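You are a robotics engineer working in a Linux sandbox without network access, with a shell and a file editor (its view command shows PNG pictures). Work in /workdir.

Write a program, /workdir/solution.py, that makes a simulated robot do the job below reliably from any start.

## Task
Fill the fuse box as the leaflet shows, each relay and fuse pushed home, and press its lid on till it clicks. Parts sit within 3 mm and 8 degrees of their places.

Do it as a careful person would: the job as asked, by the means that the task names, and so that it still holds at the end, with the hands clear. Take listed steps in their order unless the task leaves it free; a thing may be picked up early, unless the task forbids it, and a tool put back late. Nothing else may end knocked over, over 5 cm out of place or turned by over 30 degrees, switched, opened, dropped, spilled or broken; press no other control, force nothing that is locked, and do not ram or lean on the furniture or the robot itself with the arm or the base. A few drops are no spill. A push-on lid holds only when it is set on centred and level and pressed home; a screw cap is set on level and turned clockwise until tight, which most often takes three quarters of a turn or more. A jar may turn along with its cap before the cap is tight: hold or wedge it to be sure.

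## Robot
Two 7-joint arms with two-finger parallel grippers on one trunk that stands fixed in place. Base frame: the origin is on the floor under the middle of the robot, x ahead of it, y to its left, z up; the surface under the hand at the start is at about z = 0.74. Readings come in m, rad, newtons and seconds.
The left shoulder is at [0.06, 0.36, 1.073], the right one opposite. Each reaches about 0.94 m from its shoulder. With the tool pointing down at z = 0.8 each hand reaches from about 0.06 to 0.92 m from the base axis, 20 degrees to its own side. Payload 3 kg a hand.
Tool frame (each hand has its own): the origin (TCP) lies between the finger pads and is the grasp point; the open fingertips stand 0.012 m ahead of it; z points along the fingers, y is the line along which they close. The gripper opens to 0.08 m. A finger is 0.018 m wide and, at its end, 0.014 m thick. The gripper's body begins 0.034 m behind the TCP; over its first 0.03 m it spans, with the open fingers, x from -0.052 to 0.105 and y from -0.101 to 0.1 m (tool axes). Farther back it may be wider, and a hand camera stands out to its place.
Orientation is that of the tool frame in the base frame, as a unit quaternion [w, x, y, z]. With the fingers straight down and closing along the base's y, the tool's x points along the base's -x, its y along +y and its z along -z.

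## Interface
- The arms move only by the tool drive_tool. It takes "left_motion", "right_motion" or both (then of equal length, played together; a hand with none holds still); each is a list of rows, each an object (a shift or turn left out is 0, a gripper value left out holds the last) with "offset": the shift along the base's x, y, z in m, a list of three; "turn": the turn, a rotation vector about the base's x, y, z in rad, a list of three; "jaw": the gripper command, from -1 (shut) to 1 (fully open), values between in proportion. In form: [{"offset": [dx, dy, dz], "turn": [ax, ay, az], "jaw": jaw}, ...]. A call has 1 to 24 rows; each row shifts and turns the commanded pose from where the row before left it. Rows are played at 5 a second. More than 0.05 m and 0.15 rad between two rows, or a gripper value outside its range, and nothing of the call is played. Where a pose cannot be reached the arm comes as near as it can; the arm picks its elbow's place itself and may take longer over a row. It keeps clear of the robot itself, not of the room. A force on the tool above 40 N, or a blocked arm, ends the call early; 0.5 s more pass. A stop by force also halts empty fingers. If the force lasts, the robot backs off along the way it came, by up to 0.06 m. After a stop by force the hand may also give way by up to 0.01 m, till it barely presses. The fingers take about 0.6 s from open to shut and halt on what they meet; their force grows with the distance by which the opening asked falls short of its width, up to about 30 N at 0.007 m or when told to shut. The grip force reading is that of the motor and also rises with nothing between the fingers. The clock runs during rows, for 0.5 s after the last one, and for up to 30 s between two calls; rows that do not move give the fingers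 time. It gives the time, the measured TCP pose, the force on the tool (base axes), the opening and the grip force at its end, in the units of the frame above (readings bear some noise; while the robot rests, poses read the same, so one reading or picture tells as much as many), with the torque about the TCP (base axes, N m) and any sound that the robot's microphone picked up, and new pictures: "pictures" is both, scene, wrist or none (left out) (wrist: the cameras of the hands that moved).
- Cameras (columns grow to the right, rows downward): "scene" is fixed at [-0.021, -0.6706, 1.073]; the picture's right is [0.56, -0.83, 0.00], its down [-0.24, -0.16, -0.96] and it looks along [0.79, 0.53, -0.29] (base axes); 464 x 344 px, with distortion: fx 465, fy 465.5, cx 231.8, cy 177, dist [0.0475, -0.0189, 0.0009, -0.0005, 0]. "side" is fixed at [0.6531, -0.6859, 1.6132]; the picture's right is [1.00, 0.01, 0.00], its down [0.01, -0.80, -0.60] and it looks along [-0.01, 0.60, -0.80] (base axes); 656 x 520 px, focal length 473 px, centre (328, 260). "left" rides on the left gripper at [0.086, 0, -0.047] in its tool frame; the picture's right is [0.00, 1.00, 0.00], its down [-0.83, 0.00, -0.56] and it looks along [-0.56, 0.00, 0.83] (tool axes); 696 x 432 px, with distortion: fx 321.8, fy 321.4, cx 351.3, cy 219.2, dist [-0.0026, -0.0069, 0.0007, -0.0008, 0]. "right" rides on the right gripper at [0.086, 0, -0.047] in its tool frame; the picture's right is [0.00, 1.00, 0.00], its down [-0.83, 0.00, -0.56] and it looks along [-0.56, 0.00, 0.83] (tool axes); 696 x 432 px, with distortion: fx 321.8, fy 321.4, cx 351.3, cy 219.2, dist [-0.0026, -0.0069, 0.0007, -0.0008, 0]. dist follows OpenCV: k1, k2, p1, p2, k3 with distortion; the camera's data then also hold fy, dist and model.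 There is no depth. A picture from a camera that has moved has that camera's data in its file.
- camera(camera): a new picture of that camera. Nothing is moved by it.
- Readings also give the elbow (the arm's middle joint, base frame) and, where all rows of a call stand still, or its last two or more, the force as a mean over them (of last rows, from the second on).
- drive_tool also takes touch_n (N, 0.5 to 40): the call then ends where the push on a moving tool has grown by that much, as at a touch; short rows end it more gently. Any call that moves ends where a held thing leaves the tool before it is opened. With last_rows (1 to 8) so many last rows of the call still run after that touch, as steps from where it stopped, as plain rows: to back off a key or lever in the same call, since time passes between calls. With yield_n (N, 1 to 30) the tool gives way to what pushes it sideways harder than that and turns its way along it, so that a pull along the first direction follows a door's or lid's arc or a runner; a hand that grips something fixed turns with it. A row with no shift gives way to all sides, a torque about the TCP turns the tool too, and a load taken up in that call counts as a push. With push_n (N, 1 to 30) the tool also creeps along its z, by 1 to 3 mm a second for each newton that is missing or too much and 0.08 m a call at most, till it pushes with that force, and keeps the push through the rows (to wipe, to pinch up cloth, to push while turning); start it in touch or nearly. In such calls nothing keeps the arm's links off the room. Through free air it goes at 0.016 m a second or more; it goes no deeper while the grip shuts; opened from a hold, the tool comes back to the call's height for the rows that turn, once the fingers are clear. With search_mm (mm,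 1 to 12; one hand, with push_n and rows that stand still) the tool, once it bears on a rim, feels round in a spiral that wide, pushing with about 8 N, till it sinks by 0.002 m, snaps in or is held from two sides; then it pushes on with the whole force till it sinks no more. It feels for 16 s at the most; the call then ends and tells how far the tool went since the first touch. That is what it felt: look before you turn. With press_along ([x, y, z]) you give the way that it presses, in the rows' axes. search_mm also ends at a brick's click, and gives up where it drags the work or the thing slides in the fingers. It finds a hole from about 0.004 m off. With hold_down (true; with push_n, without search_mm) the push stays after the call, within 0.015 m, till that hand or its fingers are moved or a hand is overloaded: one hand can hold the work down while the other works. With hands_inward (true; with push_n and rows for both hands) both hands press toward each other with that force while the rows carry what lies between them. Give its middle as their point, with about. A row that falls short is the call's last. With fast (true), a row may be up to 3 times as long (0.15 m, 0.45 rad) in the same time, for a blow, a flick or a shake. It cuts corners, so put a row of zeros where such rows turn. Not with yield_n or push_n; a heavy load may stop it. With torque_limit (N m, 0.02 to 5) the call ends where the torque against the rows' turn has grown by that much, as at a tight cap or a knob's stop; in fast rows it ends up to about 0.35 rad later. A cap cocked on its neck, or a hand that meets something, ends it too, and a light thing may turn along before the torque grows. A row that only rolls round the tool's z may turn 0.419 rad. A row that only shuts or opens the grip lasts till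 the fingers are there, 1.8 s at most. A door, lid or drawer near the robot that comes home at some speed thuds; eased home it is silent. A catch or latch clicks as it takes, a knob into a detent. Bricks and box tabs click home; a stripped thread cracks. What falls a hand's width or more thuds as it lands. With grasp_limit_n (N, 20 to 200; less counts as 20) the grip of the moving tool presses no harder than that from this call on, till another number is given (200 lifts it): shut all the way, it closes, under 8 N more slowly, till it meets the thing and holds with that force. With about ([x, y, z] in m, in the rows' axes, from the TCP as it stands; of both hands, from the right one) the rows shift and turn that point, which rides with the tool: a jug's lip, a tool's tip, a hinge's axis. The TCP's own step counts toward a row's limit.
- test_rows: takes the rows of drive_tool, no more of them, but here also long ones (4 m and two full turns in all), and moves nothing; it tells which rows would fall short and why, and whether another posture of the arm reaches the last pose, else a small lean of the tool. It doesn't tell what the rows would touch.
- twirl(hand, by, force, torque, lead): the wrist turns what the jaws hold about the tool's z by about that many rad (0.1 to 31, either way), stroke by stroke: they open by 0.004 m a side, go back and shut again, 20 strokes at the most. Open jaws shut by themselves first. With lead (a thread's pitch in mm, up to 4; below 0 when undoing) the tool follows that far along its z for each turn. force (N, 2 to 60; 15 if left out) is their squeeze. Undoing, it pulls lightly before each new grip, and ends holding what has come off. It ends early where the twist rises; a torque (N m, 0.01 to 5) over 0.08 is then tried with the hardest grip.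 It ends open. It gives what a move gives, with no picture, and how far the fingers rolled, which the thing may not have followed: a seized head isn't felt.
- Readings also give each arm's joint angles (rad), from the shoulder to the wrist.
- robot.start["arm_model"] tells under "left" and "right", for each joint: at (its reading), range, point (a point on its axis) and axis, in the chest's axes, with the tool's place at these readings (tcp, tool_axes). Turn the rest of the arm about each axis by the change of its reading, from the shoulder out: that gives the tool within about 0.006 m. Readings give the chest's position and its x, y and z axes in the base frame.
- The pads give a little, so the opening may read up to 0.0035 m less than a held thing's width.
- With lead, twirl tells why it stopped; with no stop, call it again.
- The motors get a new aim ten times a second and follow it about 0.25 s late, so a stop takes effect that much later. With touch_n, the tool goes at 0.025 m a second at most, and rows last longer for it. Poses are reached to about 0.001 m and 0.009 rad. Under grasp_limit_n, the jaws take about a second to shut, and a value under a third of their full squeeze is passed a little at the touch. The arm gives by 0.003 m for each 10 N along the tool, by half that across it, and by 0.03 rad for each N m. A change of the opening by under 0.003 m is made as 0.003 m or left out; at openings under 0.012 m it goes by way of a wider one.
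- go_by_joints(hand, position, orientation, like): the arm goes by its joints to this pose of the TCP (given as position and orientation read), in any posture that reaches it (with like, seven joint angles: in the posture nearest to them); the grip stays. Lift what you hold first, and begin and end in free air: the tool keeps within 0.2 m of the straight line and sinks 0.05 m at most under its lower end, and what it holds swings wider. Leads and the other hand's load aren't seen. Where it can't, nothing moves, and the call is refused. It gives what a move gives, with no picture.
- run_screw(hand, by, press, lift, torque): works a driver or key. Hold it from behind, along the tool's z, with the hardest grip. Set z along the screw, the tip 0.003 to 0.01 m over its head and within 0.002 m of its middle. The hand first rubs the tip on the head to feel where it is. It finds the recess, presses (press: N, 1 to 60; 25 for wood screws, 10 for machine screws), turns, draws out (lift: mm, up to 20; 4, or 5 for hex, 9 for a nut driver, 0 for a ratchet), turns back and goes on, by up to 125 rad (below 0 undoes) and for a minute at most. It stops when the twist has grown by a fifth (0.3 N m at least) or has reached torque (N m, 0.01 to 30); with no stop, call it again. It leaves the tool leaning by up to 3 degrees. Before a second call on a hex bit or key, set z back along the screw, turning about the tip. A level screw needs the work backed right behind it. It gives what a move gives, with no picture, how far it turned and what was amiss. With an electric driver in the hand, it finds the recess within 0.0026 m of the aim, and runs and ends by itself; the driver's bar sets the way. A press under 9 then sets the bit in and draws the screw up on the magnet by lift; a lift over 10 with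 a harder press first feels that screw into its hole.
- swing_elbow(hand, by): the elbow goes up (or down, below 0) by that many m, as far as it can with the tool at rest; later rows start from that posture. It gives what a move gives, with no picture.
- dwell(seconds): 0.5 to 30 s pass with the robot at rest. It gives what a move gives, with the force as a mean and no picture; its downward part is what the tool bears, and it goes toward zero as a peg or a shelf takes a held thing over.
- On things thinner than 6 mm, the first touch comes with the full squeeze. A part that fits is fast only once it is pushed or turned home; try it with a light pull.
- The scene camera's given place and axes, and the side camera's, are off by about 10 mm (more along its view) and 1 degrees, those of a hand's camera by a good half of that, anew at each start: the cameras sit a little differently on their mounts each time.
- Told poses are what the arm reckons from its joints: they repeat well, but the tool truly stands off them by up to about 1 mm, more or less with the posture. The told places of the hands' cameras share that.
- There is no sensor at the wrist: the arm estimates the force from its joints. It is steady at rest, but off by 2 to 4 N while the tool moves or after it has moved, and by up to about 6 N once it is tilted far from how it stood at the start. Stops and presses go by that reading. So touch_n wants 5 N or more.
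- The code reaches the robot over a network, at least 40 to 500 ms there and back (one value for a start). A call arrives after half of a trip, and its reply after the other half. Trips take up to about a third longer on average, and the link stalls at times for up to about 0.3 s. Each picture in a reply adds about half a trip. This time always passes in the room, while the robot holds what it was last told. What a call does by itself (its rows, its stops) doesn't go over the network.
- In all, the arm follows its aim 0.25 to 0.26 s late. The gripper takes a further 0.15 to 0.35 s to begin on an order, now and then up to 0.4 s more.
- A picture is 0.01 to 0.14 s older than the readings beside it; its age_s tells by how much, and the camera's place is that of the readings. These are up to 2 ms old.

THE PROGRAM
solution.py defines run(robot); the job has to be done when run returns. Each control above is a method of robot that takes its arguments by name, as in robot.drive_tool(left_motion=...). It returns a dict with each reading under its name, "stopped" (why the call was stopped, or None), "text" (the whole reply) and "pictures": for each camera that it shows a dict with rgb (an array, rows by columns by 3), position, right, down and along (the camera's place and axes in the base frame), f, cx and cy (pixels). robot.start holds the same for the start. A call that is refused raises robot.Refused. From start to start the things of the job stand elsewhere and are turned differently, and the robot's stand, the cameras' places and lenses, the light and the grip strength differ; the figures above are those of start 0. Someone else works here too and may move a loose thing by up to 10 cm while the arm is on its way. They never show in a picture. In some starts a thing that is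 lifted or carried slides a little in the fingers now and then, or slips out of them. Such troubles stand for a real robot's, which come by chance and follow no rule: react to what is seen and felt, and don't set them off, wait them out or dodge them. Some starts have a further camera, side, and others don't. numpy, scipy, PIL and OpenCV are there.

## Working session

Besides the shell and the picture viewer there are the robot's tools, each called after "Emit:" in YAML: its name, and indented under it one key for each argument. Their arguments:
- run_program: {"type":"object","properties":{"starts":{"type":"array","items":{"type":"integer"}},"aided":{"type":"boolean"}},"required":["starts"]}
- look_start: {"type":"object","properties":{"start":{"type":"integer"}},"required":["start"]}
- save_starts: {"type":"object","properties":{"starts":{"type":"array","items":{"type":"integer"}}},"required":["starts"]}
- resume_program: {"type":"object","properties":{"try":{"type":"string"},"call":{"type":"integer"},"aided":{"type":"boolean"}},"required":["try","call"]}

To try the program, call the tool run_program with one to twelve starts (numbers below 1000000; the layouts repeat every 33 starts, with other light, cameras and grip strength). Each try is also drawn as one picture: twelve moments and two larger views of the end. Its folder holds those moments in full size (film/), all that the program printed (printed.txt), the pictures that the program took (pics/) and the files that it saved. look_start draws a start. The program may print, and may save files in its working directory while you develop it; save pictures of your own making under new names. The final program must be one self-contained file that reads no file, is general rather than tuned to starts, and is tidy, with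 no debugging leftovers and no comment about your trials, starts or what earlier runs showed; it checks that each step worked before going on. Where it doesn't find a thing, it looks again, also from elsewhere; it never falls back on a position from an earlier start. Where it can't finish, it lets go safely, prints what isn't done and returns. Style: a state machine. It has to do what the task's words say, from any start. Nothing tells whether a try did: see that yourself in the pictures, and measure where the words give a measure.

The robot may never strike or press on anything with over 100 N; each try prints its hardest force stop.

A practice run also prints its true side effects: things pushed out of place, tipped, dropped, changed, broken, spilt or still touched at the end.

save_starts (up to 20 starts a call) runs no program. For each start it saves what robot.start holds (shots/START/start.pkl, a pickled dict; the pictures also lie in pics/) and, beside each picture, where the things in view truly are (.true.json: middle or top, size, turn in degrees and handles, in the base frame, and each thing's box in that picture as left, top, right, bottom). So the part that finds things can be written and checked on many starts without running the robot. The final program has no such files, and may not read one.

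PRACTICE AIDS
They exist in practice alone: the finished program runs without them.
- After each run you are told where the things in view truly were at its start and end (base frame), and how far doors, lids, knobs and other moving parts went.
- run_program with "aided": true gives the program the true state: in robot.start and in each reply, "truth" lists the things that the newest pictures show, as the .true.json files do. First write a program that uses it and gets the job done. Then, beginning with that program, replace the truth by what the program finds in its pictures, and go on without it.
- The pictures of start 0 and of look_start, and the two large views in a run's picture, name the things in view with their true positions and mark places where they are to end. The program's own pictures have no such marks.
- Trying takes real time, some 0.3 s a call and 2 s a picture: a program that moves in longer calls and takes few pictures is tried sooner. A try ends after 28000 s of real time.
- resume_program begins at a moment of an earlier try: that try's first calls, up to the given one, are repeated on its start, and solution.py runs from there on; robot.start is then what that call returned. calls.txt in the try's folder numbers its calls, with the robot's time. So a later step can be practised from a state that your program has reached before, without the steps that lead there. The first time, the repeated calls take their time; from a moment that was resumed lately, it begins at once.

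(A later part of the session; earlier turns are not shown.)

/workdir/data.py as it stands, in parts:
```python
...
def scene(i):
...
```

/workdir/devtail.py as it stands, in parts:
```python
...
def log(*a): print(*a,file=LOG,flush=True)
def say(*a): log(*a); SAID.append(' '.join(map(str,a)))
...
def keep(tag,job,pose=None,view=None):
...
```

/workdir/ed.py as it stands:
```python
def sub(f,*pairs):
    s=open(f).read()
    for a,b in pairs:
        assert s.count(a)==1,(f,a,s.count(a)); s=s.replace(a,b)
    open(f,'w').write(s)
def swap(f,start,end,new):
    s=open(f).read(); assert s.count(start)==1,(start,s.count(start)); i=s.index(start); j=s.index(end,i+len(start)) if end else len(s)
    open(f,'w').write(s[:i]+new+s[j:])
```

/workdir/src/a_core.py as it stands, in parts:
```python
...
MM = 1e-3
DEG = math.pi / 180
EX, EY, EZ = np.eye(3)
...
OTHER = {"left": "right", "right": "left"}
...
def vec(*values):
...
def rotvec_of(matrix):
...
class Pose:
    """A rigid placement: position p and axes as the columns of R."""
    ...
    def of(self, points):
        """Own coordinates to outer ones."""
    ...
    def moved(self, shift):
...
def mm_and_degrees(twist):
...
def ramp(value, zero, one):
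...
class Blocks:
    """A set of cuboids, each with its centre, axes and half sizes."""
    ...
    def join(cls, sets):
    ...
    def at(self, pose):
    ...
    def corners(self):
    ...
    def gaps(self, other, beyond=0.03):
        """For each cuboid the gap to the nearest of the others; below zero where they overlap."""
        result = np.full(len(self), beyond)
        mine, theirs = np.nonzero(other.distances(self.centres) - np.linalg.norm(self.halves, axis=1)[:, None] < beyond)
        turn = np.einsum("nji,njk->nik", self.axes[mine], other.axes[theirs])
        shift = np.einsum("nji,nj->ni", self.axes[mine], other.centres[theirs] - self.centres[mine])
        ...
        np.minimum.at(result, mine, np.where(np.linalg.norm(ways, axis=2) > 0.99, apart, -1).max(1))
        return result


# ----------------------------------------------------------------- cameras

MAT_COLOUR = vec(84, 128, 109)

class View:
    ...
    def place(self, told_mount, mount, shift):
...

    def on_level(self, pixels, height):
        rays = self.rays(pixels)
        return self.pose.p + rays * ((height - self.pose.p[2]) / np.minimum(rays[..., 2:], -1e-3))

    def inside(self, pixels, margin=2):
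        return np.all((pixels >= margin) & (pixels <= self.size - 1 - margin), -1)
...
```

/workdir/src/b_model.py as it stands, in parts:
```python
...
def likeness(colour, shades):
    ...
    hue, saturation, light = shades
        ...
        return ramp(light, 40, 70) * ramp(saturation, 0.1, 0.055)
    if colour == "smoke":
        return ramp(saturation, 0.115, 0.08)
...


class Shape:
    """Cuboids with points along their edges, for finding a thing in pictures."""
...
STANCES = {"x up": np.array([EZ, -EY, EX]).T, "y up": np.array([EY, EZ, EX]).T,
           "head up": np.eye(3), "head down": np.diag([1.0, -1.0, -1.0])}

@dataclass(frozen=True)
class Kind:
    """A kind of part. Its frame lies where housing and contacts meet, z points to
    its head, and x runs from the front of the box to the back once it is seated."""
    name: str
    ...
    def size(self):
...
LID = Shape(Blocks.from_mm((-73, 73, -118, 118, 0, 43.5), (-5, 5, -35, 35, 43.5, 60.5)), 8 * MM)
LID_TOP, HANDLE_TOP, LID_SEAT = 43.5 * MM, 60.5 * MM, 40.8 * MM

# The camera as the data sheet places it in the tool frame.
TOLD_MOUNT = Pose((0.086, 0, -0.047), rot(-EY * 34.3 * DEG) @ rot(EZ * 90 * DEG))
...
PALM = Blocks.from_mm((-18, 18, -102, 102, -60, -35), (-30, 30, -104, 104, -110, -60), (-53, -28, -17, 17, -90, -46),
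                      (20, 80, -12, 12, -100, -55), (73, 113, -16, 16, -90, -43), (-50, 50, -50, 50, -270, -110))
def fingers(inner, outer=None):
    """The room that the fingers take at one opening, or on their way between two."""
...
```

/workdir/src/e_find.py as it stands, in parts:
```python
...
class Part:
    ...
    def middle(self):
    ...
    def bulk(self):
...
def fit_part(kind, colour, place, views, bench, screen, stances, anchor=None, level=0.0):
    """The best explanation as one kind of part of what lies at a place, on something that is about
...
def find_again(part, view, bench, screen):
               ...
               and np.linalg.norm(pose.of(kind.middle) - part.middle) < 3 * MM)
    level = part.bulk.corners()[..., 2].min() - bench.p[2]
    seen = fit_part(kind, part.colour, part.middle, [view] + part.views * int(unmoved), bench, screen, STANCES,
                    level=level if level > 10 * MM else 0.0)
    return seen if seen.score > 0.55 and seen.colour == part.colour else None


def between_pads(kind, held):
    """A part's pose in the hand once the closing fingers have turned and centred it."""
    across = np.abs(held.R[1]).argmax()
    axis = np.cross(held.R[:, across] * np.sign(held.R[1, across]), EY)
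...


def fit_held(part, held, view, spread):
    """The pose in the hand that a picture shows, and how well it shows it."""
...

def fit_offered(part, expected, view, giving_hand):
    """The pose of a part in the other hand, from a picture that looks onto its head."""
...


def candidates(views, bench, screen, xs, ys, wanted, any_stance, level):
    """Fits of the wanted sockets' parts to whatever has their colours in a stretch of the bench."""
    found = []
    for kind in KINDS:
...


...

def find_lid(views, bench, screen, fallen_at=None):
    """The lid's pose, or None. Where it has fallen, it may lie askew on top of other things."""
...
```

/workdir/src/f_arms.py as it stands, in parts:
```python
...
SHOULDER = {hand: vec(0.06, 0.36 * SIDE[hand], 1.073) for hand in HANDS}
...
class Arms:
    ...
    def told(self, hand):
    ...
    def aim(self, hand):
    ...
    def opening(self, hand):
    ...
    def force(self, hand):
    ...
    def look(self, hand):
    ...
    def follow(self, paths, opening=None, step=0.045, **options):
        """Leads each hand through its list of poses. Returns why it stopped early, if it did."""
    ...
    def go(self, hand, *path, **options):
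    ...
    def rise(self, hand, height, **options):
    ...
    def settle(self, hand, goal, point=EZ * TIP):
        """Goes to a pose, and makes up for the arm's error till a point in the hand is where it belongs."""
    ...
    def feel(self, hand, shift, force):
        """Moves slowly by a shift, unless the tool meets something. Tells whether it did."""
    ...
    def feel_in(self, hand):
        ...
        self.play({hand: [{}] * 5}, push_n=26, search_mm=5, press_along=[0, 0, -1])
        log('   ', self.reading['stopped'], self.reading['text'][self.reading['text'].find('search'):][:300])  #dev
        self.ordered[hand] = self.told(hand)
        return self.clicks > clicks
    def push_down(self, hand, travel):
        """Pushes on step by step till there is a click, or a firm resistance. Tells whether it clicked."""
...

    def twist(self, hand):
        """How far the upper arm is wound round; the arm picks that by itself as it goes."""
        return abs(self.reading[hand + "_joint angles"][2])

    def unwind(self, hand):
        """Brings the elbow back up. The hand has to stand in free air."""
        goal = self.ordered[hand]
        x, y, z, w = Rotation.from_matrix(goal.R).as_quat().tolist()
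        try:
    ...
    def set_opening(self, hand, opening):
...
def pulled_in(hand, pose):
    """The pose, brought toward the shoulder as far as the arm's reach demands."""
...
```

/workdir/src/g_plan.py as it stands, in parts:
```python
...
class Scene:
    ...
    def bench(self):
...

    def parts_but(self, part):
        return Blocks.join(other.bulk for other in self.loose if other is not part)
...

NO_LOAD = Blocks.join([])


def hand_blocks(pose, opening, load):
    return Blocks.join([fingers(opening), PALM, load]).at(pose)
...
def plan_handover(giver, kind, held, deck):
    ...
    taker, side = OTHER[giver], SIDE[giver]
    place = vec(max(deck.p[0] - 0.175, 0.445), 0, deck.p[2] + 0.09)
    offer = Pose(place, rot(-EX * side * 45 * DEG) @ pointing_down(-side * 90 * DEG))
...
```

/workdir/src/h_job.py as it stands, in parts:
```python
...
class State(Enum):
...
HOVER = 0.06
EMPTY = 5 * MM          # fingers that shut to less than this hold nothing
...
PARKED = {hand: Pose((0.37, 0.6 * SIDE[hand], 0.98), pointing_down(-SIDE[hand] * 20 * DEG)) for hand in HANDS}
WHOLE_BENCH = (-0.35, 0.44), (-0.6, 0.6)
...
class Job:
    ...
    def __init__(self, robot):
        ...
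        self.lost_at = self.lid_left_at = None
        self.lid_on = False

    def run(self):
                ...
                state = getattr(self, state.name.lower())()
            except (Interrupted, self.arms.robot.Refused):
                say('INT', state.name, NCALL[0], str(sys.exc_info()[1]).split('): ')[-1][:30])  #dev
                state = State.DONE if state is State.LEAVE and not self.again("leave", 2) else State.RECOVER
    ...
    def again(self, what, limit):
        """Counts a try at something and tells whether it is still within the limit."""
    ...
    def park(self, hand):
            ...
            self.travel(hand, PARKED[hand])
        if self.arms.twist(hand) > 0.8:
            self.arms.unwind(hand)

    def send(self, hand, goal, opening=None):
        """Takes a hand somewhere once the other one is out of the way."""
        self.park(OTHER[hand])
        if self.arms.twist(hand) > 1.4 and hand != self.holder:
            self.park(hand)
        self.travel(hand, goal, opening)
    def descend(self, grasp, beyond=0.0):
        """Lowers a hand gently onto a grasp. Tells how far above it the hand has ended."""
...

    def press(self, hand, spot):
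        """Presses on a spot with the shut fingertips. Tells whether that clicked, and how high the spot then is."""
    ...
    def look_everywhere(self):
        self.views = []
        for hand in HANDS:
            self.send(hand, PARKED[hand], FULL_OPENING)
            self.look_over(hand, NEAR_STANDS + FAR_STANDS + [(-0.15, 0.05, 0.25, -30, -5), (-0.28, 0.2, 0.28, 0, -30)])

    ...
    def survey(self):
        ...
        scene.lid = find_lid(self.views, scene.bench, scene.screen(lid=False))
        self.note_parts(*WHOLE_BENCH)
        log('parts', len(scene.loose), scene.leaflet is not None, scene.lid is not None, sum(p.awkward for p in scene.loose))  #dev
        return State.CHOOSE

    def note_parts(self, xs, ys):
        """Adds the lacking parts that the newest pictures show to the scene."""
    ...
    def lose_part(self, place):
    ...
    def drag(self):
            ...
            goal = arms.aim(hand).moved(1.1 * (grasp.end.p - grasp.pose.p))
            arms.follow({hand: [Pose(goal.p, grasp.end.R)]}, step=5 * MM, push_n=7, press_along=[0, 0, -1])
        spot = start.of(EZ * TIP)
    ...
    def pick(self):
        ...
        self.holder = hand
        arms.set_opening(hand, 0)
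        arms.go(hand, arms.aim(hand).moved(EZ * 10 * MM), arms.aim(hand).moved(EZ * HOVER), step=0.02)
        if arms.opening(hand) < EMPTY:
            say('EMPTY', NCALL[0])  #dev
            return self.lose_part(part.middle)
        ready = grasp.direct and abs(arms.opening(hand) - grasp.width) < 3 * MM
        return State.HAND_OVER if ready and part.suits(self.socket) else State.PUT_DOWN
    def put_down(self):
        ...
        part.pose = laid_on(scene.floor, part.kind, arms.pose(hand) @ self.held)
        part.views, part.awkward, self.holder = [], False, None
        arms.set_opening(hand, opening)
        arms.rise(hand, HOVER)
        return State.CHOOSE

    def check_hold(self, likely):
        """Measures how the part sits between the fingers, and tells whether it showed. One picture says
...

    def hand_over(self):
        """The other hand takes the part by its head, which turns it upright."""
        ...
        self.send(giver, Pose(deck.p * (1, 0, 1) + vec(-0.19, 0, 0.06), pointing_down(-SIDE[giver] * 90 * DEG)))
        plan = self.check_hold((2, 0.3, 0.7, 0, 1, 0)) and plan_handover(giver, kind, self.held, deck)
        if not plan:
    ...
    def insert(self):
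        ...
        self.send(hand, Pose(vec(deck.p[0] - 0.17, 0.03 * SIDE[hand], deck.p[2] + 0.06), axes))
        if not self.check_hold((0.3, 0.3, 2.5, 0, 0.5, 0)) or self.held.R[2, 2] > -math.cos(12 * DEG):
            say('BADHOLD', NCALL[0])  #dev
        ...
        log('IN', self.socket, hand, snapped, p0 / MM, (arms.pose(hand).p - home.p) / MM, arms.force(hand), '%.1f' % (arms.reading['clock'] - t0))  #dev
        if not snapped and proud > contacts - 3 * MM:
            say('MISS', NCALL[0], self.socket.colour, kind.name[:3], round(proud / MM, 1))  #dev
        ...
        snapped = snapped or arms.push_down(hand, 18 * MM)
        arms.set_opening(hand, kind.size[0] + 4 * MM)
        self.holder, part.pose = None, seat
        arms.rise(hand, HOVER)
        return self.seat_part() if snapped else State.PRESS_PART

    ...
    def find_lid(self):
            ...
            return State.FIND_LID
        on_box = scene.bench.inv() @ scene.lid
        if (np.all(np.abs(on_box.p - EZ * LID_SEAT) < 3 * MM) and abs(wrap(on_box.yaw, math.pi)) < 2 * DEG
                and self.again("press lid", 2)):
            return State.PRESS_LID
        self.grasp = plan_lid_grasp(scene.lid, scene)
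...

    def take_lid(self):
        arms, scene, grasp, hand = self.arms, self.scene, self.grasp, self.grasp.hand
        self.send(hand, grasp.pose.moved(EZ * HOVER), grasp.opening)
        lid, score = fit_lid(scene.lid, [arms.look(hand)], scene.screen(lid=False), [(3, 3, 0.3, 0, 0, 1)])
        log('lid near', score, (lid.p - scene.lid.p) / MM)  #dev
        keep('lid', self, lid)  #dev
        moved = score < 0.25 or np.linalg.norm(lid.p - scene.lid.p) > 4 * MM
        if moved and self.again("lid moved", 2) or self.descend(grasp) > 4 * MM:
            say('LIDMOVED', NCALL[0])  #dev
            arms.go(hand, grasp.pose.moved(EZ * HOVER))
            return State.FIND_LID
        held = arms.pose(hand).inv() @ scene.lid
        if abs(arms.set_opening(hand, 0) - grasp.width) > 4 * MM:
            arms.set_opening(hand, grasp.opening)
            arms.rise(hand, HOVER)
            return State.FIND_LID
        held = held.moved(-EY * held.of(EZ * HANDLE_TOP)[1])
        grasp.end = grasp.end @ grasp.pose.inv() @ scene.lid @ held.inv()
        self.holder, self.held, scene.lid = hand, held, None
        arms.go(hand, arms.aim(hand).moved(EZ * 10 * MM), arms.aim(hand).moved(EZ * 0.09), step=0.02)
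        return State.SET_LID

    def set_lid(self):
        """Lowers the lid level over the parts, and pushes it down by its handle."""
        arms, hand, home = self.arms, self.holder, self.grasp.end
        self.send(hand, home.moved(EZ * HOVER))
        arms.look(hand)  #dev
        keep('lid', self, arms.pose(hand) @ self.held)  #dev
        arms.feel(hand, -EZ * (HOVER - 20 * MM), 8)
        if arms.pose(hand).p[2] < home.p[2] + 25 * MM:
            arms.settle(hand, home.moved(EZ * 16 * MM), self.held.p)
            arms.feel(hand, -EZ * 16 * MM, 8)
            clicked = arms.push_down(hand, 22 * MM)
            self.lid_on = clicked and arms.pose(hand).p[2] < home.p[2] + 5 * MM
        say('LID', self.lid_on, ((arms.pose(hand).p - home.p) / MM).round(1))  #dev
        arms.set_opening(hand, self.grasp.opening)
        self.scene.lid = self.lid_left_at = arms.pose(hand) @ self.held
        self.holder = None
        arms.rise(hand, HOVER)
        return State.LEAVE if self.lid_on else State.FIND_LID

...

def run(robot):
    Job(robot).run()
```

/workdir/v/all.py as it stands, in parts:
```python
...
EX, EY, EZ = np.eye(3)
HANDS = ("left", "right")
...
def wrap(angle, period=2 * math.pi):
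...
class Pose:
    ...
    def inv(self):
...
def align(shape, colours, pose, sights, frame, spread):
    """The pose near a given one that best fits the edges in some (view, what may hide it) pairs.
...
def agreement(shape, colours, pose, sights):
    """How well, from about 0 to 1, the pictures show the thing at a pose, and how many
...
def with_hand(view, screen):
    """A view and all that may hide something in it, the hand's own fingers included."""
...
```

```bash
cd /workdir && python lg2.py 014 cartr | cut -c1-170; python lg2.py 014 maxi | cut -c1-170
```

```text
014_start0/ pink  car L giver [ -1.8   0.1   0.0] off 0.90 [  0.2  -1.0   0.3] take [ -0.8  -0.3  -0.4] held 0.76 [ -0.1  -0.0   2.4] err [ -0.4  -0.3   0.2] 
014_start0/ green car L giver [ -0.2  -0.0  -0.2] off 0.78 [  0.5  -0.7   0.2] take [  0.2  -0.5   0.5] held 0.66 [ -0.0  -0.0  -0.0] err [  0.1  -1.1  -0.0] 
014_start0/ yello car R giver [ -1.0   0.6  -0.2] off 0.97 [ -0.7  -0.4   0.2] take [  0.5   0.6   0.6] held 0.71 [ -0.2  -0.2   0.8] err [  1.2   0.3  -1.3] 
014_start0/ pink  car L giver [  0.3  -0.4   0.4] off 0.84 [  0.6  -0.7   0.3] take [ -0.3   0.2   0.1] held 0.75 [  0.0   0.3  -0.1] err [ -0.5   0.4   0.5] 
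014_start0/ green car R giver [ -0.5   0.2  -0.8] off 0.89 [ -1.2  -1.1   0.3] take [  0.3   0.5   0.0] held 0.73 [  0.2  -0.0  -0.1] err [ -0.2   0.2  -0.1] 
014_start1/ pink  car L giver [ -1.4  -0.2   0.2] off 0.82 [ -0.3  -0.6   0.2] take [  0.1  -0.2   1.0] held 0.77 [  0.1   0.1   1.1] err [ -0.3   0.3  -0.2] 
014_start1/ green car R giver [ -1.2   0.0   0.2] off 0.95 [ -0.9  -0.2   0.1] take [ -0.4  -0.3   0.3] held 0.71 [  0.1  -0.0   0.7] err [ -1.5  -0.0  -0.5] 
014_start1/ yello car L giver [ -2.3  -0.2   0.6] off 0.99 [ -1.0  -0.1   0.3] take [  0.3   0.2  -0.1] held 0.64 [ -0.0   0.3   1.3] err [  0.2  -1.3  -0.5] 
014_start1/ pink  car L giver [ -2.4  -0.1   0.3] off 0.75 [ -0.1   0.4   0.1] take [  0.2  -0.1  -0.2] held 0.79 [ -0.2   0.2   2.4] err [ -0.3  -0.3  -0.8] 
014_start1/ green car R giver [ -0.8  -0.2  -0.1] off 0.94 [ -0.2   0.0   0.0] take [ -0.1   0.4  -0.2] held 0.69 [ -0.0  -0.2   1.2] err [  0.2   1.2  -0.1] 
014_start2/ pink  car R giver [ -1.2  -0.1   0.2] off 0.80 [ -0.8  -0.1   0.2] take [ -0.1   0.7   0.6] held 0.71 [  0.1  -0.0   0.9] err [  0.4   0.1  -1.0] 
014_start2/ green car L giver [ -0.7   0.1   0.6] off 0.73 [ -0.1  -0.7   0.1] take [ -0.9  -0.6   0.6] held 0.66 [  0.2   0.2   0.4] err [  0.7  -0.3  -0.2] 
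014_start3/ pink  car L giver [ -1.3  -0.3   0.3] off 0.82 [  0.6  -0.3   0.2] take [ -0.1  -0.5   1.0] held 0.77 [ -0.1  -0.2   1.1] err [ -0.4  -0.1  -0.7] 
014_start3/ green car L giver [ -1.3  -0.3  -0.1] off 0.88 [  0.2  -0.4   0.1] take [  0.5   0.2  -0.2] held 0.68 [  0.2   0.0   1.0] err [  0.4  -0.5  -0.1] 
014_start3/ yello car L giver [ -2.3  -0.6  -0.1] off 0.97 [ -0.7   0.1   0.2] take [  0.5   0.0  -0.3] held 0.64 [  0.0   0.3   0.9] err [  0.1  -0.5   0.4] 
014_start3/ pink  car R giver [ -1.0   0.1  -0.2] off 0.76 [ -0.4  -1.5   0.3] take [ -0.6  -1.0   0.9] held 0.75 [  0.1  -0.3   0.4] err [  0.7  -0.4  -1.0] 
014_start3/ green car R giver [ -0.6   0.0  -0.3] off 0.89 [  0.0  -0.6   0.2] take [ -0.2  -0.2   0.2] held 0.77 [  0.0  -0.0   0.8] err [  0.4  -0.2  -0.3] 
014_start5/ pink  car L giver [ -1.8   0.2   1.0] off 0.80 [  0.5   0.9   0.3] take [  0.4   0.1  -0.9] held 0.78 [ -0.2  -0.2   1.2] err [  1.3   0.7  -0.2] 
014_start5/ green car L giver [ -2.7   0.4   0.3] off 0.91 [ -0.1   0.2   0.0] take [  0.8   0.2   0.0] held 0.69 [  0.0   0.0   1.7] err [  0.3   0.2   0.1] 
014_start5/ yello car L giver [ -1.0   0.5  -0.0] off 0.93 [  0.6   0.0   0.2] take [  0.4   0.9   0.1] held 0.67 [ -0.1   0.2   2.0] err [ -1.0  -1.3  -0.2] 
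014_start0/ red   max L giver [ -0.8  -0.0  -0.0] off 0.97 [  0.6  -0.6   0.3] take [  0.3  -0.0   0.4] held 0.77 [  0.3   0.0   0.5] err [  0.8  -0.0   0.5] 
014_start0/ yello max L giver [ -1.5  -0.2   0.1] off 0.96 [  1.0  -0.2   0.2] take [  0.6  -0.1  -0.2] held 0.68 [  0.5  -0.0   0.6] err [  0.2   0.3   1.9] 
014_start0/ green max L giver [ -1.5  -0.1  -0.9] off 0.89 [  0.8   0.1   0.5] take [ -0.6   0.2   0.4] held 0.67 [  0.4   0.1   0.5] err [  0.4  -0.2  -0.3] 
014_start0/ blue  max L giver [  0.5  -0.1  -0.8] off 0.88 [  1.0  -1.5   0.4] take [  0.1  -0.1  -0.9] held 0.66 [  0.3  -0.0  -0.3] err [ -0.6  -2.1  12.1] NOSNAP
014_start1/ red   max L giver [ -0.6  -0.1  -0.7] off 0.95 [  0.2  -1.2   0.5] take [  1.0  -1.3  -0.2] held 0.73 [  0.3   0.1  -1.5] err [  0.2  -1.0  -0.5] 
014_start1/ yello max L giver [ -1.9   0.0  -0.2] off 0.96 [  0.5  -0.8   0.4] take [  0.0  -1.4  -0.2] held 0.70 [  0.5   0.1   2.9] err [ -0.9   0.3   0.2] 
014_start1/ green max L giver [ -0.5  -0.1  -0.2] off 0.95 [  0.4  -0.7   0.5] take [  0.8  -0.2   0.9] held 0.63 [  0.4   0.1   0.3] err [  0.1  -0.4  -0.6] 
014_start1/ blue  max R giver [ -1.8   0.0  -0.1] off 0.90 [ -0.6  -0.4   0.1] take [  1.2   0.3   0.5] held 0.77 [  0.2   0.1   0.4] err [  0.9   0.4  -1.0] 
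014_start1/ green max R giver [ -0.9  -0.0   0.3] off 0.90 [ -0.7  -0.3   0.3] take [  0.5  -0.6  -0.7] held 0.68 [  0.2  -0.0   0.3] err [ -0.1   0.0  -0.6] 
014_start1/ orang max L giver [ -0.1  -0.2   0.3] off 0.94 [  0.4  -1.4   0.1] take [  0.0  -0.7  -0.3] held 0.64 [  0.4   0.1  -0.4] err [  0.4  -0.8  -0.2] 
014_start3/ red   max L giver [ -0.8  -0.1  -0.5] off 0.85 [  0.2  -0.3   0.2] take [  0.0  -0.1   0.8] held 0.78 [  0.2   0.1  -0.1] err [  0.5  -0.6  -0.7] 
014_start3/ yello max L giver [ -1.0  -0.2  -0.1] off 0.97 [  1.0  -0.1   0.2] take [  0.5  -0.4   0.0] held 0.60 [  0.2   0.4   1.4] err [  1.6  -0.3  -1.0] 
014_start3/ green max L giver [ -0.0  -0.1   0.5] off 0.84 [  0.7  -0.2   0.2] take [  0.2   0.2   0.5] held 0.58 [  0.2   0.2   0.3] err [  0.2  -0.2  -0.2] 
014_start3/ blue  max L giver [  0.5  -0.1  -0.9] off 0.77 [  0.8  -0.9   0.2] take [  0.1   0.5   0.2] held 0.71 [  0.3  -0.0   0.2] err [  0.5  -0.5  -0.5] 
014_start3/ green max L giver [ -0.6  -0.2  -0.3] off 0.84 [  0.4  -0.9   0.2] take [  0.3   0.5   0.8] held 0.59 [  0.1   0.0  -0.3] err [  0.1  -0.3   0.3] 
014_start3/ orang max R giver [ -1.0   0.2   0.9] off 0.97 [ -0.3   0.5   0.1] take [  0.7   0.4  -0.2] held 0.67 [  0.1  -0.0   0.6] err [  0.4   0.9  -0.1] 
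```

```bash
cd /workdir && cat t15.py; python t15.py 014_start1 014_start3
```

```text
from kv import *
ims=[]
for run in sys.argv[1:]:
    for d in [d for d in kept(run) if d['tag']=='lid'][-7:]:
        v=d['view']; im=v.rgb.copy()
        C=Contour(LID,['smoke']*2,d['pose'],v,fingers(v.opening+1.5*MM).at(v.tool))
        for p in C.pixels: cv2.circle(im,tuple((p*8).astype(int)),12,(255,0,255),-1,cv2.LINE_AA,3)
        ims.append(cv2.resize(up(im),None,fx=.62,fy=.62,interpolation=cv2.INTER_AREA))
    ims=ims[:-7]+[ims[-7:][k] for k in (0,1,2,3,5,6)]
save('a',grid(ims,3))
```

View /workdir/v/a.png

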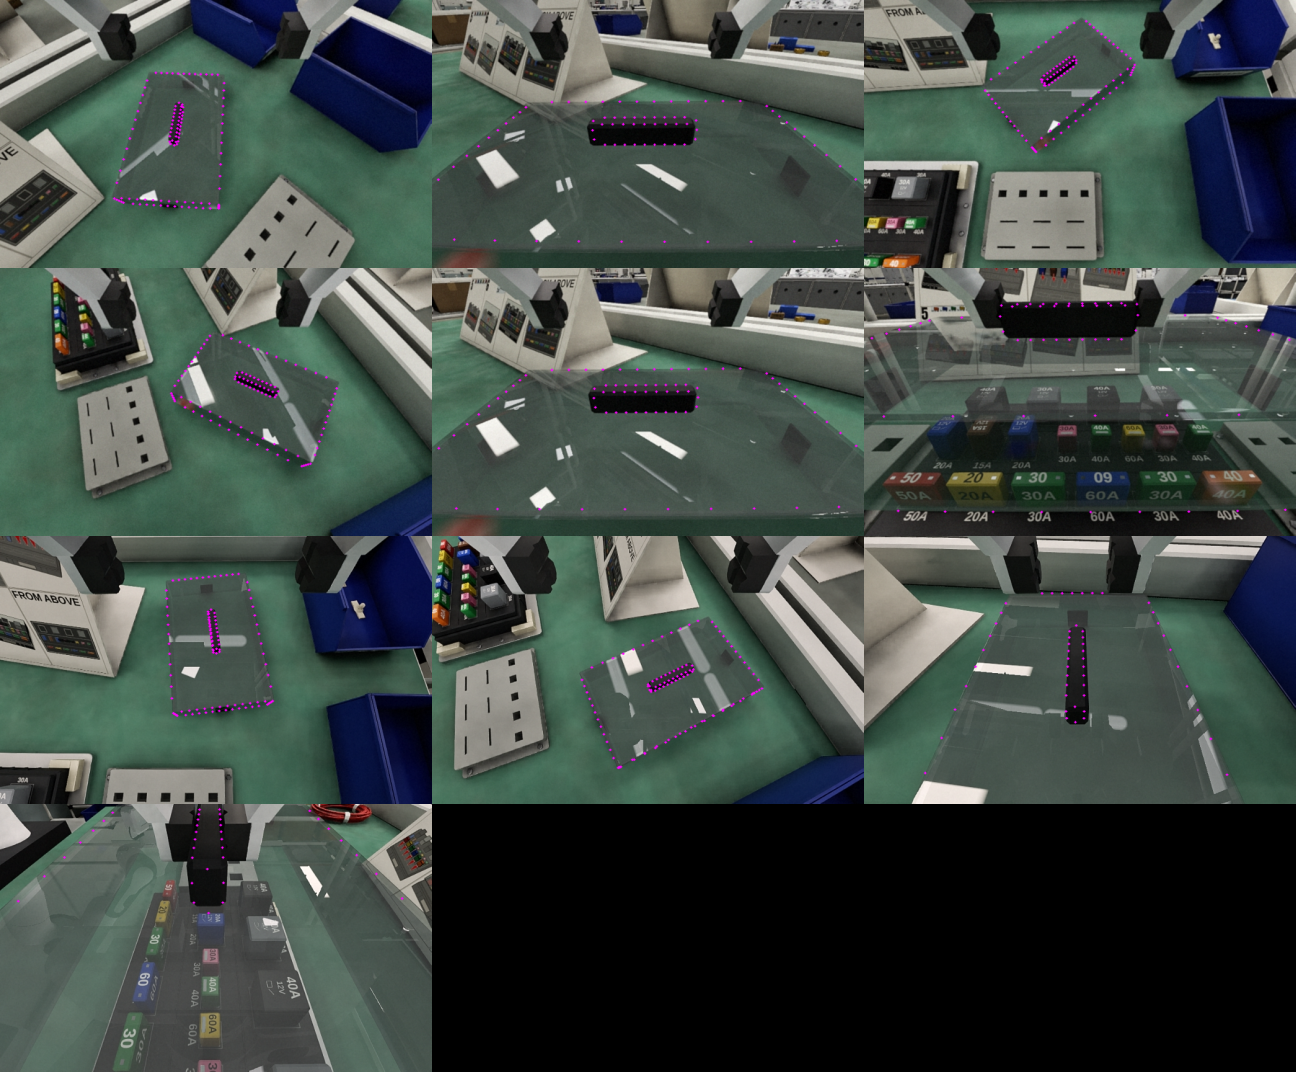

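```bash
cd /workdir && python - <<'E'
from ed import *
sub('src/a_core.py',('''    def on_level(self, pixels, height):
        rays = self.rays(pixels)
        return self.pose.p + rays * ((height - self.pose.p[2]) / np.minimum(rays[..., 2:], -1e-3))

''',''))
sub('src/b_model.py',('''    if colour == "smoke":''','''    if colour == "dark":
        return ramp(light, 65, 40)
    if colour == "smoke":'''),
('LID_TOP, HANDLE_TOP,','HANDLE = Shape(LID.blocks[1:])\nLID_TOP, HANDLE_TOP,'),
('''

@dataclass(frozen=True)
class Kind:''','''

def stance_of(pose):
    up = np.abs(pose.R[2]).argmax()
    return list(STANCES)[up + (up == 2 and pose.R[2, 2] < 0)]


@dataclass(frozen=True)
class Kind:'''))
swap('src/e_find.py','    level = part.bulk.corners()[..., 2].min() - bench.p[2]','\n\ndef between_pads','''    level = part.bulk.corners()[..., 2].min() - bench.p[2]
    for stances, least in (([stance_of(part.pose)], 0.7), (STANCES, 0.55)):
        seen = fit_part(kind, part.colour, part.middle, [view] + part.views * int(unmoved), bench, screen, stances,
                        level=level if level > 10 * MM else 0.0)
        if seen.score > least and seen.colour == part.colour:
            return seen
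    return None
''')
swap('src/e_find.py','def fit_offered','\n\ndef candidates','''def fit_offered(part, expected, view, giver, opening):
    """The pose of a part in the other hand, from a picture that looks onto its head.
    It is centred between that hand's fingers, so only their depth on it is in doubt."""
    shape, colours = part.kind.shape, part.kind.colours(part.colour)
    sights = [(view, (fingers(opening) + PALM).at(giver) + fingers(view.opening).at(view.tool))]
    frame = Pose(expected.of(part.kind.middle), giver.R)
    pose = align(shape, colours, expected, sights, frame, mm_and_degrees((0.4, 0.3, 2, 0.5, 0.5, 0.5)))
    log('offer score %.2f' % agreement(shape, colours, pose, sights)[0])  #dev
    return pose if agreement(shape, colours, pose, sights)[0] > 0.4 else expected
''')
sub('src/e_find.py',('''def find_lid(views''','''def lid_still_at(pose, view):
    """Whether a close view shows the lid's handle where it was."""
    sights = [with_hand(view, NO_BLOCKS)]
    seen = align(HANDLE, ["dark"], pose, sights, Pose(pose.of(EZ * LID_TOP)), mm_and_degrees((3, 3, 0.3, 0, 0, 2)))
    log('lid near', agreement(HANDLE, ["dark"], seen, sights)[0], (seen.p - pose.p) / MM, (seen.yaw - pose.yaw) / DEG)  #dev
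    return agreement(HANDLE, ["dark"], seen, sights)[0] > 0.4 and np.linalg.norm(seen.p - pose.p) < 3.5 * MM


def find_lid(views'''))
sub('src/g_plan.py',('NO_LOAD = Blocks.join([])\n\n\n',''),
('place = vec(max(deck.p[0] - 0.175, 0.445), 0, deck.p[2] + 0.09)','place = vec(max(deck.p[0] - 0.16, 0.46), 0.05 * side, deck.p[2] + 0.09)'))
sub('src/a_core.py',('''        return result

''','''        return result


NO_BLOCKS = Blocks.join([])

'''))
sub('src/f_arms.py',('''    def twist(self, hand):
        """How far the upper arm is wound round; the arm picks that by itself as it goes."""
        return abs(self.reading[hand + "_joint angles"][2])

    def unwind(self, hand):
        """Brings the elbow back up. The hand has to stand in free air."""
        goal = self.ordered[hand]
''','''    def pull_free(self, hand):
        """Draws a held thing up in small steps, and tells whether it came. One that is stuck
        is put back, since the box would come along with it."""
        start = self.aim(hand)
        for _ in range(5):
            self.follow({hand: [self.aim(hand).moved(EZ * 3 * MM)]})
            if self.force(hand)[2] < -4.5:
                self.follow({hand: [start]})
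                return False
        return True

    def joints(self, hand):
        return self.reading[hand + "_joint angles"]

    def unwind(self, hand, goal):
        """Goes to a pose by the joints, which brings the elbow back up. The way has to be free."""
        goal = goal.moved(-self.bias[hand])
'''),
("""        log('   ', self.reading['stopped'], self.reading['text'][self.reading['text'].find('search'):][:300])  #dev
""",""))
s=open('src/h_job.py').read().replace('NO_LOAD','NO_BLOCKS'); open('src/h_job.py','w').write(s)
s=open('src/g_plan.py').read().replace('NO_LOAD','NO_BLOCKS'); open('src/g_plan.py','w').write(s)
sub('src/h_job.py',
('''        if self.arms.twist(hand) > 0.8:
            self.arms.unwind(hand)
''','''        if abs(self.arms.joints(hand)[2]) > 0.8:
            self.arms.unwind(hand, PARKED[hand])
'''),
('''        """Takes a hand somewhere once the other one is out of the way."""
        self.park(OTHER[hand])
        if self.arms.twist(hand) > 1.4 and hand != self.holder:
''','''        """Takes a hand somewhere once the other one is out of the way. An upper arm
        that has wound itself round is first unwound at its own parking place."""
        self.park(OTHER[hand])
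        if not -1.3 < self.arms.joints(hand)[2] < (2.0 if hand == self.holder else 1.4):
            say('WOUND', NCALL[0])  #dev
'''),
('''            arms.follow({hand: [Pose(goal.p, grasp.end.R)]}, step=5 * MM, push_n=7, press_along=[0, 0, -1])''',
'''            arms.follow({hand: [Pose(goal.p, grasp.end.R)]}, step=3 * MM, push_n=6, press_along=[0, 0, -1])'''),
('''        arms.set_opening(hand, 0)
        arms.go(hand, arms.aim(hand).moved(EZ * 10 * MM), arms.aim(hand).moved(EZ * HOVER), step=0.02)
''','''        arms.set_opening(hand, 0)
        if part.middle[2] > self.scene.deck.p[2] and not arms.pull_free(hand):
            self.let_go(grasp.opening)
            return State.PRESS_PART
        arms.go(hand, arms.aim(hand).moved(EZ * 10 * MM), arms.aim(hand).moved(EZ * HOVER), step=0.02)
'''),
('''        part.views, part.awkward, self.holder = [], False, None
        arms.set_opening(hand, opening)
        arms.rise(hand, HOVER)
''','''        part.views, part.awkward = [], False
        self.let_go(opening)
'''),
('''    def press(self, hand, spot):''','''    def let_go(self, opening):
        hand, self.holder = self.holder, None
        self.arms.set_opening(hand, opening)
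        self.arms.rise(hand, HOVER)

    def press(self, hand, spot):'''),
('''        offered = fit_offered(part, expected, view, hand_blocks(arms.pose(giver), arms.opening(giver), NO_BLOCKS))''',
'''        offered = fit_offered(part, expected, view, arms.pose(giver), arms.opening(giver))'''),
('''self.check_hold((2, 0.3, 0.7, 0, 1, 0)) and''','''self.check_hold((2, 0.3, 0.7, 0, 1, 0), (3, 0.5, 4, 0, 10, 0)) and'''),
('''self.check_hold((0.3, 0.3, 2.5, 0, 0.5, 0))''','''self.check_hold((0.4, 0.3, 2.5, 0, 0.5, 0))'''),
('''        if not snapped and proud > contacts - 3 * MM:''','''        if not snapped and proud > contacts - 3 * MM and arms.pull_free(hand):'''),
('''        arms.set_opening(hand, kind.size[0] + 4 * MM)
        self.holder, part.pose = None, seat
        arms.rise(hand, HOVER)
''','''        part.pose = seat
        self.let_go(kind.size[0] + 4 * MM)
'''),
)
swap('src/h_job.py','    def check_hold','    def hand_over','''    def check_hold(self, *spreads):
        """Measures how the part sits between the fingers, and tells whether it showed. One picture says
        little about the distance, so the first, narrow spread wins unless a wider one fits far better."""
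        view = self.arms.look(self.holder)
        keep('held', self, self.held)  #dev
        fits = [fit_held(self.part, self.held, view, spread) for spread in spreads]
        held, score = fits[-1] if fits[-1][1] > fits[0][1] + 0.12 else fits[0]
        log('held %.2f' % score, (held.p - self.held.p) / MM, rotvec_of(held.R @ self.held.R.T) / DEG, self.arms.opening(self.holder))  #dev
        if held is not fits[0][0]: say('SLID', NCALL[0])  #dev
        if score > 0.4:
            self.held = between_pads(self.part.kind, held)
        return score > 0.28

''')
E
grep -n "NO_LOAD\|twist(" src/*.py
```

```text
(no output)
```

```bash
cd /workdir && for s in 1 3; do grep -A22 "== SET_LID" runs/014_start$s/log.txt | cut -c1-170; done
```

```text
== SET_LID 1640.9 orange maxi fuse (socket at -44, -90 mm)
      #879 r 9 t1644 [632.1 99.3 896.7] F [-1.7 1.100 -3.1] w69.6 q [1.1, 0.7, -0.5, 1.7, 0.0, 0.5, 0.8]  
      #881 r 14 t1647 [632.0 99.7 855.8] F [-1.8 1.8 -0.200] w69.6 q [1.1, 0.8, -0.4, 1.7, 0.0, 0.4, 0.8]  
      #882 r 1 t1648 [632.0 99.8 852.4] F [-4.3 2.1 4.2] w69.6 q [1.1, 0.8, -0.4, 1.7, 0.0, 0.4, 0.8]  
      #883 r 1 t1649 [635.6 99.2 859.6] F [-1.7 -0.600 -1.8] w69.6 q [1.1, 0.8, -0.4, 1.7, 0.0, 0.4, 0.8]  
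      #884 r 6 t1651 [635.2 99.9 844.0] F [-3.3 2.0 -0.100] w69.6 q [1.1, 0.8, -0.4, 1.7, 0.0, 0.4, 0.8]  
      #885 r 2 t1652 [635.0 100.2 843.5] F [-4.1 2.0 3.4] w69.6 q [1.1, 0.8, -0.4, 1.7, 0.0, 0.4, 0.8]  
      #886 r 2 t1653 [634.9 100.2 843.4] F [-4.8 0.500 7.4] w69.6 q [1.1, 0.8, -0.4, 1.7, 0.0, 0.4, 0.8]  
      #887 r 2 t1654 [635.0 100.3 843.4] F [-5.7 -0.500 10.9] w69.6 q [1.1, 0.8, -0.4, 1.7, 0.0, 0.4, 0.8]  
      #888 r 2 t1656 [635.1 100.4 843.4] F [-6.7 -1.400 14.3] w69.6 q [1.1, 0.8, -0.4, 1.7, 0.0, 0.4, 0.8]  
      #889 r 2 t1657 [635.2 100.6 843.2] F [-7.9 -3.1 19.4] w69.6 q [1.1, 0.8, -0.4, 1.7, 0.0, 0.4, 0.8]  
      #890 r 2 t1658 [635.0 100.7 842.1] F [-11.4 -3.3 25.4] w70.0 q [1.1, 0.8, -0.4, 1.7, 0.0, 0.4, 0.8]  snap
      #891 r 1 t1659 [635.0 100.7 842.0] F [3.8 2.1 11.9] w69.6 q [1.1, 0.8, -0.4, 1.7, 0.0, 0.4, 0.8]  
LID True [-0.600 0.700 -1.5]
      #892 r 1 t1661 [634.7 100.4 842.0] F [-1.9 1.9 1.8] w79.9 q [1.1, 0.8, -0.4, 1.7, 0.0, 0.4, 0.8]  
      #893 r 2 t1662 [631.4 100.3 895.1] F [-2.1 2.0 -1.300] w79.9 q [1.1, 0.7, -0.5, 1.7, 0.0, 0.5, 0.8]  
== LEAVE 1662.2 orange maxi fuse (socket at -44, -90 mm)
      #894 r 17 t1667 [366.8 -600.3 973.2] F [-1.100 2.4 -0.500] w79.9 q [0.3, -0.6, -1.0, 2.7, -0.6, 0.9, -0.5]  
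unwind right [-0.44, -0.344, -0.227, 2.688, -0.106, 0.791, -0.929] [-0.238 -0.300 0.076] None
== SET_LID 1330.9 orange maxi fuse (socket at -44, -90 mm)
      #750 r 24 t1336 [500.6 -210.5 1019.7] F [2.3 1.300 -2.6] w11.7 q [1.2, -0.3, -0.9, 2.4, -0.1, 0.9, -1.2]  
      #751 r 8 t1338 [584.9 -50.7 899.7] F [0.600 1.000 -2.2] w11.7 q [1.2, 0.5, -0.7, 2.0, 0.7, 0.8, -1.5]  
      #753 r 14 t1342 [584.2 -49.7 858.7] F [0.800 1.5 -1.6] w11.7 q [1.1, 0.6, -0.6, 2.0, 0.7, 0.7, -1.6]  
      #754 r 1 t1343 [584.8 -50.5 855.2] F [0.900 1.8 -2.0] w11.7 q [1.1, 0.6, -0.6, 2.0, 0.7, 0.7, -1.6]  
      #755 r 1 t1344 [584.5 -50.4 856.8] F [1.6 2.2 -3.4] w11.7 q [1.1, 0.6, -0.6, 2.0, 0.7, 0.7, -1.6]  
      #756 r 1 t1344 [584.7 -51.4 857.1] F [1.200 2.8 -4.1] w11.7 q [1.1, 0.6, -0.6, 2.0, 0.7, 0.7, -1.6]  
      #757 r 6 t1346 [584.7 -51.0 840.9] F [-0.100 1.000 -2.7] w11.7 q [1.1, 0.6, -0.6, 2.0, 0.8, 0.7, -1.6]  
      #758 r 2 t1347 [584.8 -51.0 840.6] F [-3.6 1.400 0.300] w11.7 q [1.1, 0.6, -0.6, 2.0, 0.8, 0.7, -1.6]  
      #759 r 2 t1348 [584.6 -50.8 839.9] F [-3.9 2.1 5.2] w11.7 q [1.1, 0.6, -0.6, 2.0, 0.8, 0.7, -1.6]  
      #760 r 2 t1349 [584.6 -50.8 839.8] F [-5.1 1.5 9.2] w11.7 q [1.1, 0.6, -0.6, 2.0, 0.8, 0.7, -1.6]  
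      #761 r 2 t1350 [584.7 -50.7 839.7] F [-7.7 1.000 16.0] w11.7 q [1.1, 0.6, -0.6, 2.0, 0.8, 0.7, -1.6]  
      #762 r 2 t1351 [584.3 -50.6 838.8] F [-9.8 0.800 18.5] w11.8 q [1.1, 0.6, -0.6, 2.0, 0.8, 0.7, -1.6]  snap
      #763 r 1 t1352 [584.4 -50.6 838.8] F [-1.7 -0.600 1.300] w11.7 q [1.1, 0.6, -0.6, 2.0, 0.8, 0.7, -1.6]  
LID True [-0.200 0.200 -2.3]
      #764 r 1 t1353 [584.4 -50.6 838.9] F [0.100 0.700 -1.300] w29.7 q [1.1, 0.6, -0.6, 2.0, 0.8, 0.7, -1.6]  
      #765 r 2 t1354 [584.4 -49.9 897.0] F [-0.900 0.300 -0.900] w29.7 q [1.2, 0.5, -0.7, 2.0, 0.6, 0.8, -1.5]  
== LEAVE 1354.2 orange maxi fuse (socket at -44, -90 mm)
      #766 r 14 t1358 [371.0 -598.1 978.2] F [0.400 2.1 -0.200] w29.7 q [0.4, -0.6, -1.0, 2.6, -0.6, 0.9, -0.5]  
unwind right [-0.442, -0.344, -0.223, 2.686, -0.105, 0.792, -0.929] [0.307 0.319 -0.276] None
```

```bash
cd /workdir && python - <<'E'
from ed import *
sub('src/f_arms.py',('''    def pull_free(self, hand):''','''    def pull_free(self, hand, weight=0.0):'''),
('self.force(hand)[2] < -4.5:','self.force(hand)[2] < -4.5 - weight:'))
sub('src/b_model.py',('LID_TOP, HANDLE_TOP, LID_SEAT = 43.5 * MM, 60.5 * MM, 40.8 * MM\n','LID_TOP, HANDLE_TOP, LID_SEAT = 43.5 * MM, 60.5 * MM, 40.8 * MM\nLID_WEIGHT = 3.0\n'))
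sub('src/g_plan.py',('''    def parts_but(self, part):''','''    def lid_on_seat(self):
        lid = self.bench.inv() @ self.lid
        return np.all(np.abs(lid.p - EZ * LID_SEAT) < 3 * MM) and abs(wrap(lid.yaw, math.pi)) < 2 * DEG

    def parts_but(self, part):'''))
sub('src/h_job.py',('''        on_box = scene.bench.inv() @ scene.lid
        if (np.all(np.abs(on_box.p - EZ * LID_SEAT) < 3 * MM) and abs(wrap(on_box.yaw, math.pi)) < 2 * DEG
                and self.again("press lid", 2)):
''','''        if scene.lid_on_seat() and self.again("press lid", 1):
'''))
swap('src/h_job.py','    def take_lid','def run(robot):','''    def take_lid(self):
        arms, scene, grasp, hand = self.arms, self.scene, self.grasp, self.grasp.hand
        on_box = scene.lid.p[2] > scene.floor + LID_SEAT / 2
        self.send(hand, grasp.pose.moved(EZ * HOVER), grasp.opening)
        moved = not (on_box or lid_still_at(scene.lid, arms.look(hand)))
        keep('lid', self, scene.lid)  #dev
        self.lid_left_at = scene.lid if on_box else None
        if moved and self.again("lid moved", 3) or self.descend(grasp) > 4 * MM:
            say('LIDMOVED', NCALL[0])  #dev
            arms.go(hand, grasp.pose.moved(EZ * HOVER))
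            return State.FIND_LID
        held = arms.pose(hand).inv() @ scene.lid
        self.holder, self.held = hand, held.moved(-EY * held.of(EZ * HANDLE_TOP)[1])
        if abs(arms.set_opening(hand, 0) - grasp.width) > 4 * MM:
            self.let_go(grasp.opening)
            return State.FIND_LID
        if on_box and not arms.pull_free(hand, LID_WEIGHT):
            self.let_go(grasp.opening)
            self.lid_on = scene.lid_on_seat()
            return State.LEAVE if self.lid_on else State.PRESS_LID
        grasp.end = grasp.end @ grasp.pose.inv() @ scene.lid @ self.held.inv()
        scene.lid, self.tries["press lid"] = None, 0
        arms.go(hand, arms.aim(hand).moved(EZ * 10 * MM), grasp.pose.moved(EZ * 0.09), step=0.02)
        return State.SET_LID

    def set_lid(self):
        """Lowers the lid level over the parts, and pushes it down by its handle."""
        arms, hand, home = self.arms, self.holder, self.grasp.end
        self.send(hand, home.moved(EZ * HOVER))
        arms.look(hand)  #dev
        keep('lid', self, arms.pose(hand) @ self.held)  #dev
        arms.feel(hand, -EZ * (HOVER - 24 * MM), 8)
        if arms.pose(hand).p[2] < home.p[2] + 28 * MM:
            arms.settle(hand, home.moved(EZ * 20 * MM), self.held.p)
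            arms.feel(hand, -EZ * 20 * MM, 8)
            self.lid_on = arms.pose(hand).p[2] < home.p[2] + 7 * MM and arms.push_down(hand, 25 * MM)
        say('LID', self.lid_on, ((arms.pose(hand).p - home.p) / MM).round(1))  #dev
        self.scene.lid = self.lid_left_at = arms.pose(hand) @ self.held
        self.let_go(self.grasp.opening)
        return State.LEAVE if self.lid_on else State.FIND_LID

    def press_lid(self):
        """The lid sits on the box but has not clicked, so the fingertips press on its handle."""
        spot = self.scene.lid.of(EZ * HANDLE_TOP)
        self.lid_on = self.press(min(HANDS, key=lambda h: np.linalg.norm(spot - SHOULDER[h])), spot)[0]
        self.lid_left_at = self.scene.lid
        return State.LEAVE if self.lid_on else State.FIND_LID

    # When a move was cut short, and at the end

    def recover(self):
        """Notes what has slipped out of the fingers, gets both hands into free air and takes the work up again."""
        arms, hand = self.arms, self.holder
        if not self.again("recover", 30):
            return State.LEAVE
        arms.ordered = {h: arms.told(h) for h in HANDS}
        if hand and arms.opening(hand) < EMPTY:
            fallen = arms.pose(hand) @ self.held
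            if self.part:
                self.lose_part(fallen.p)
            else:
                self.holder, self.lid_left_at = None, fallen
            arms.set_opening(hand, 15 * MM)
        elif hand and not arms.pull_free(hand, 0 if self.part else LID_WEIGHT):
            self.let_go(arms.opening(hand) + 5 * MM)
            return self.lose_part(arms.pose(hand).p) if self.part else State.FIND_LID
        for hand in HANDS:
            self.get_clear(hand)
        if not self.surveyed:
            return State.FIND_BOX
        if self.holder:
            return State.PUT_DOWN if self.part else State.SET_LID
        if self.lost_at is not None:
            return State.SEARCH
        return State.LEAVE if self.lid_on else State.CHOOSE

    def get_clear(self, hand):
        """Raises a hand a little; or much, to unwind it, if the shoulder has come to its stop."""
        pose, stuck = self.arms.pose(hand), abs(self.arms.joints(hand)[0]) > 2.8
        room = PARKED[hand].p[2] - pose.p[2]
        if room > 5 * MM:
            self.arms.follow({hand: [pulled_in(hand, pose.moved(EZ * (room if stuck else 0.03)))]})
        if stuck:
            self.arms.unwind(hand, PARKED[hand])

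    def leave(self):
        """Sets down what a hand may still hold, and takes both hands away."""
        if self.holder:
            self.arms.feel(self.holder, -EZ * 0.25, 6)
            self.let_go(self.arms.opening(self.holder) + 10 * MM)
        for hand in HANDS:
            self.park(hand)
        return State.DONE


''')
sub('src/h_job.py',('''        self.lid_on = False
''','''        self.surveyed = self.lid_on = False
'''),
('''        self.note_parts(*WHOLE_BENCH)
        log(''','''        self.note_parts(*WHOLE_BENCH)
        self.surveyed = True
        log('''),
('''            except (Interrupted, self.arms.robot.Refused):
''','''            except (Interrupted, self.arms.robot.Refused, ValueError):
                if sys.exc_info()[0] is not Interrupted: say(traceback.format_exc())  #dev
'''),
('''        for hand in HANDS:
            self.park(hand)
        return State.DONE''','''        for hand in HANDS if self.scene else ():
            self.park(hand)
        return State.DONE'''))
E
cat > devexp.py <<'E'
def checkpoint(job,state):
    if job.given_up or job.tries['recover']>10: raise RuntimeError('dev abort')
E
./build.sh final && python flakes.py | grep -v "unused local\|unused param"; ./build.sh
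```

```text
2042 solution.py
unused globals ['Socket', 'run']
unused method View rays
long 159 124
long 374 121
long 613 121
long 758 123
long 1437 123
long 1641 123
long 1644 121
long 1694 123
long 1868 125
2121 solution.py
```

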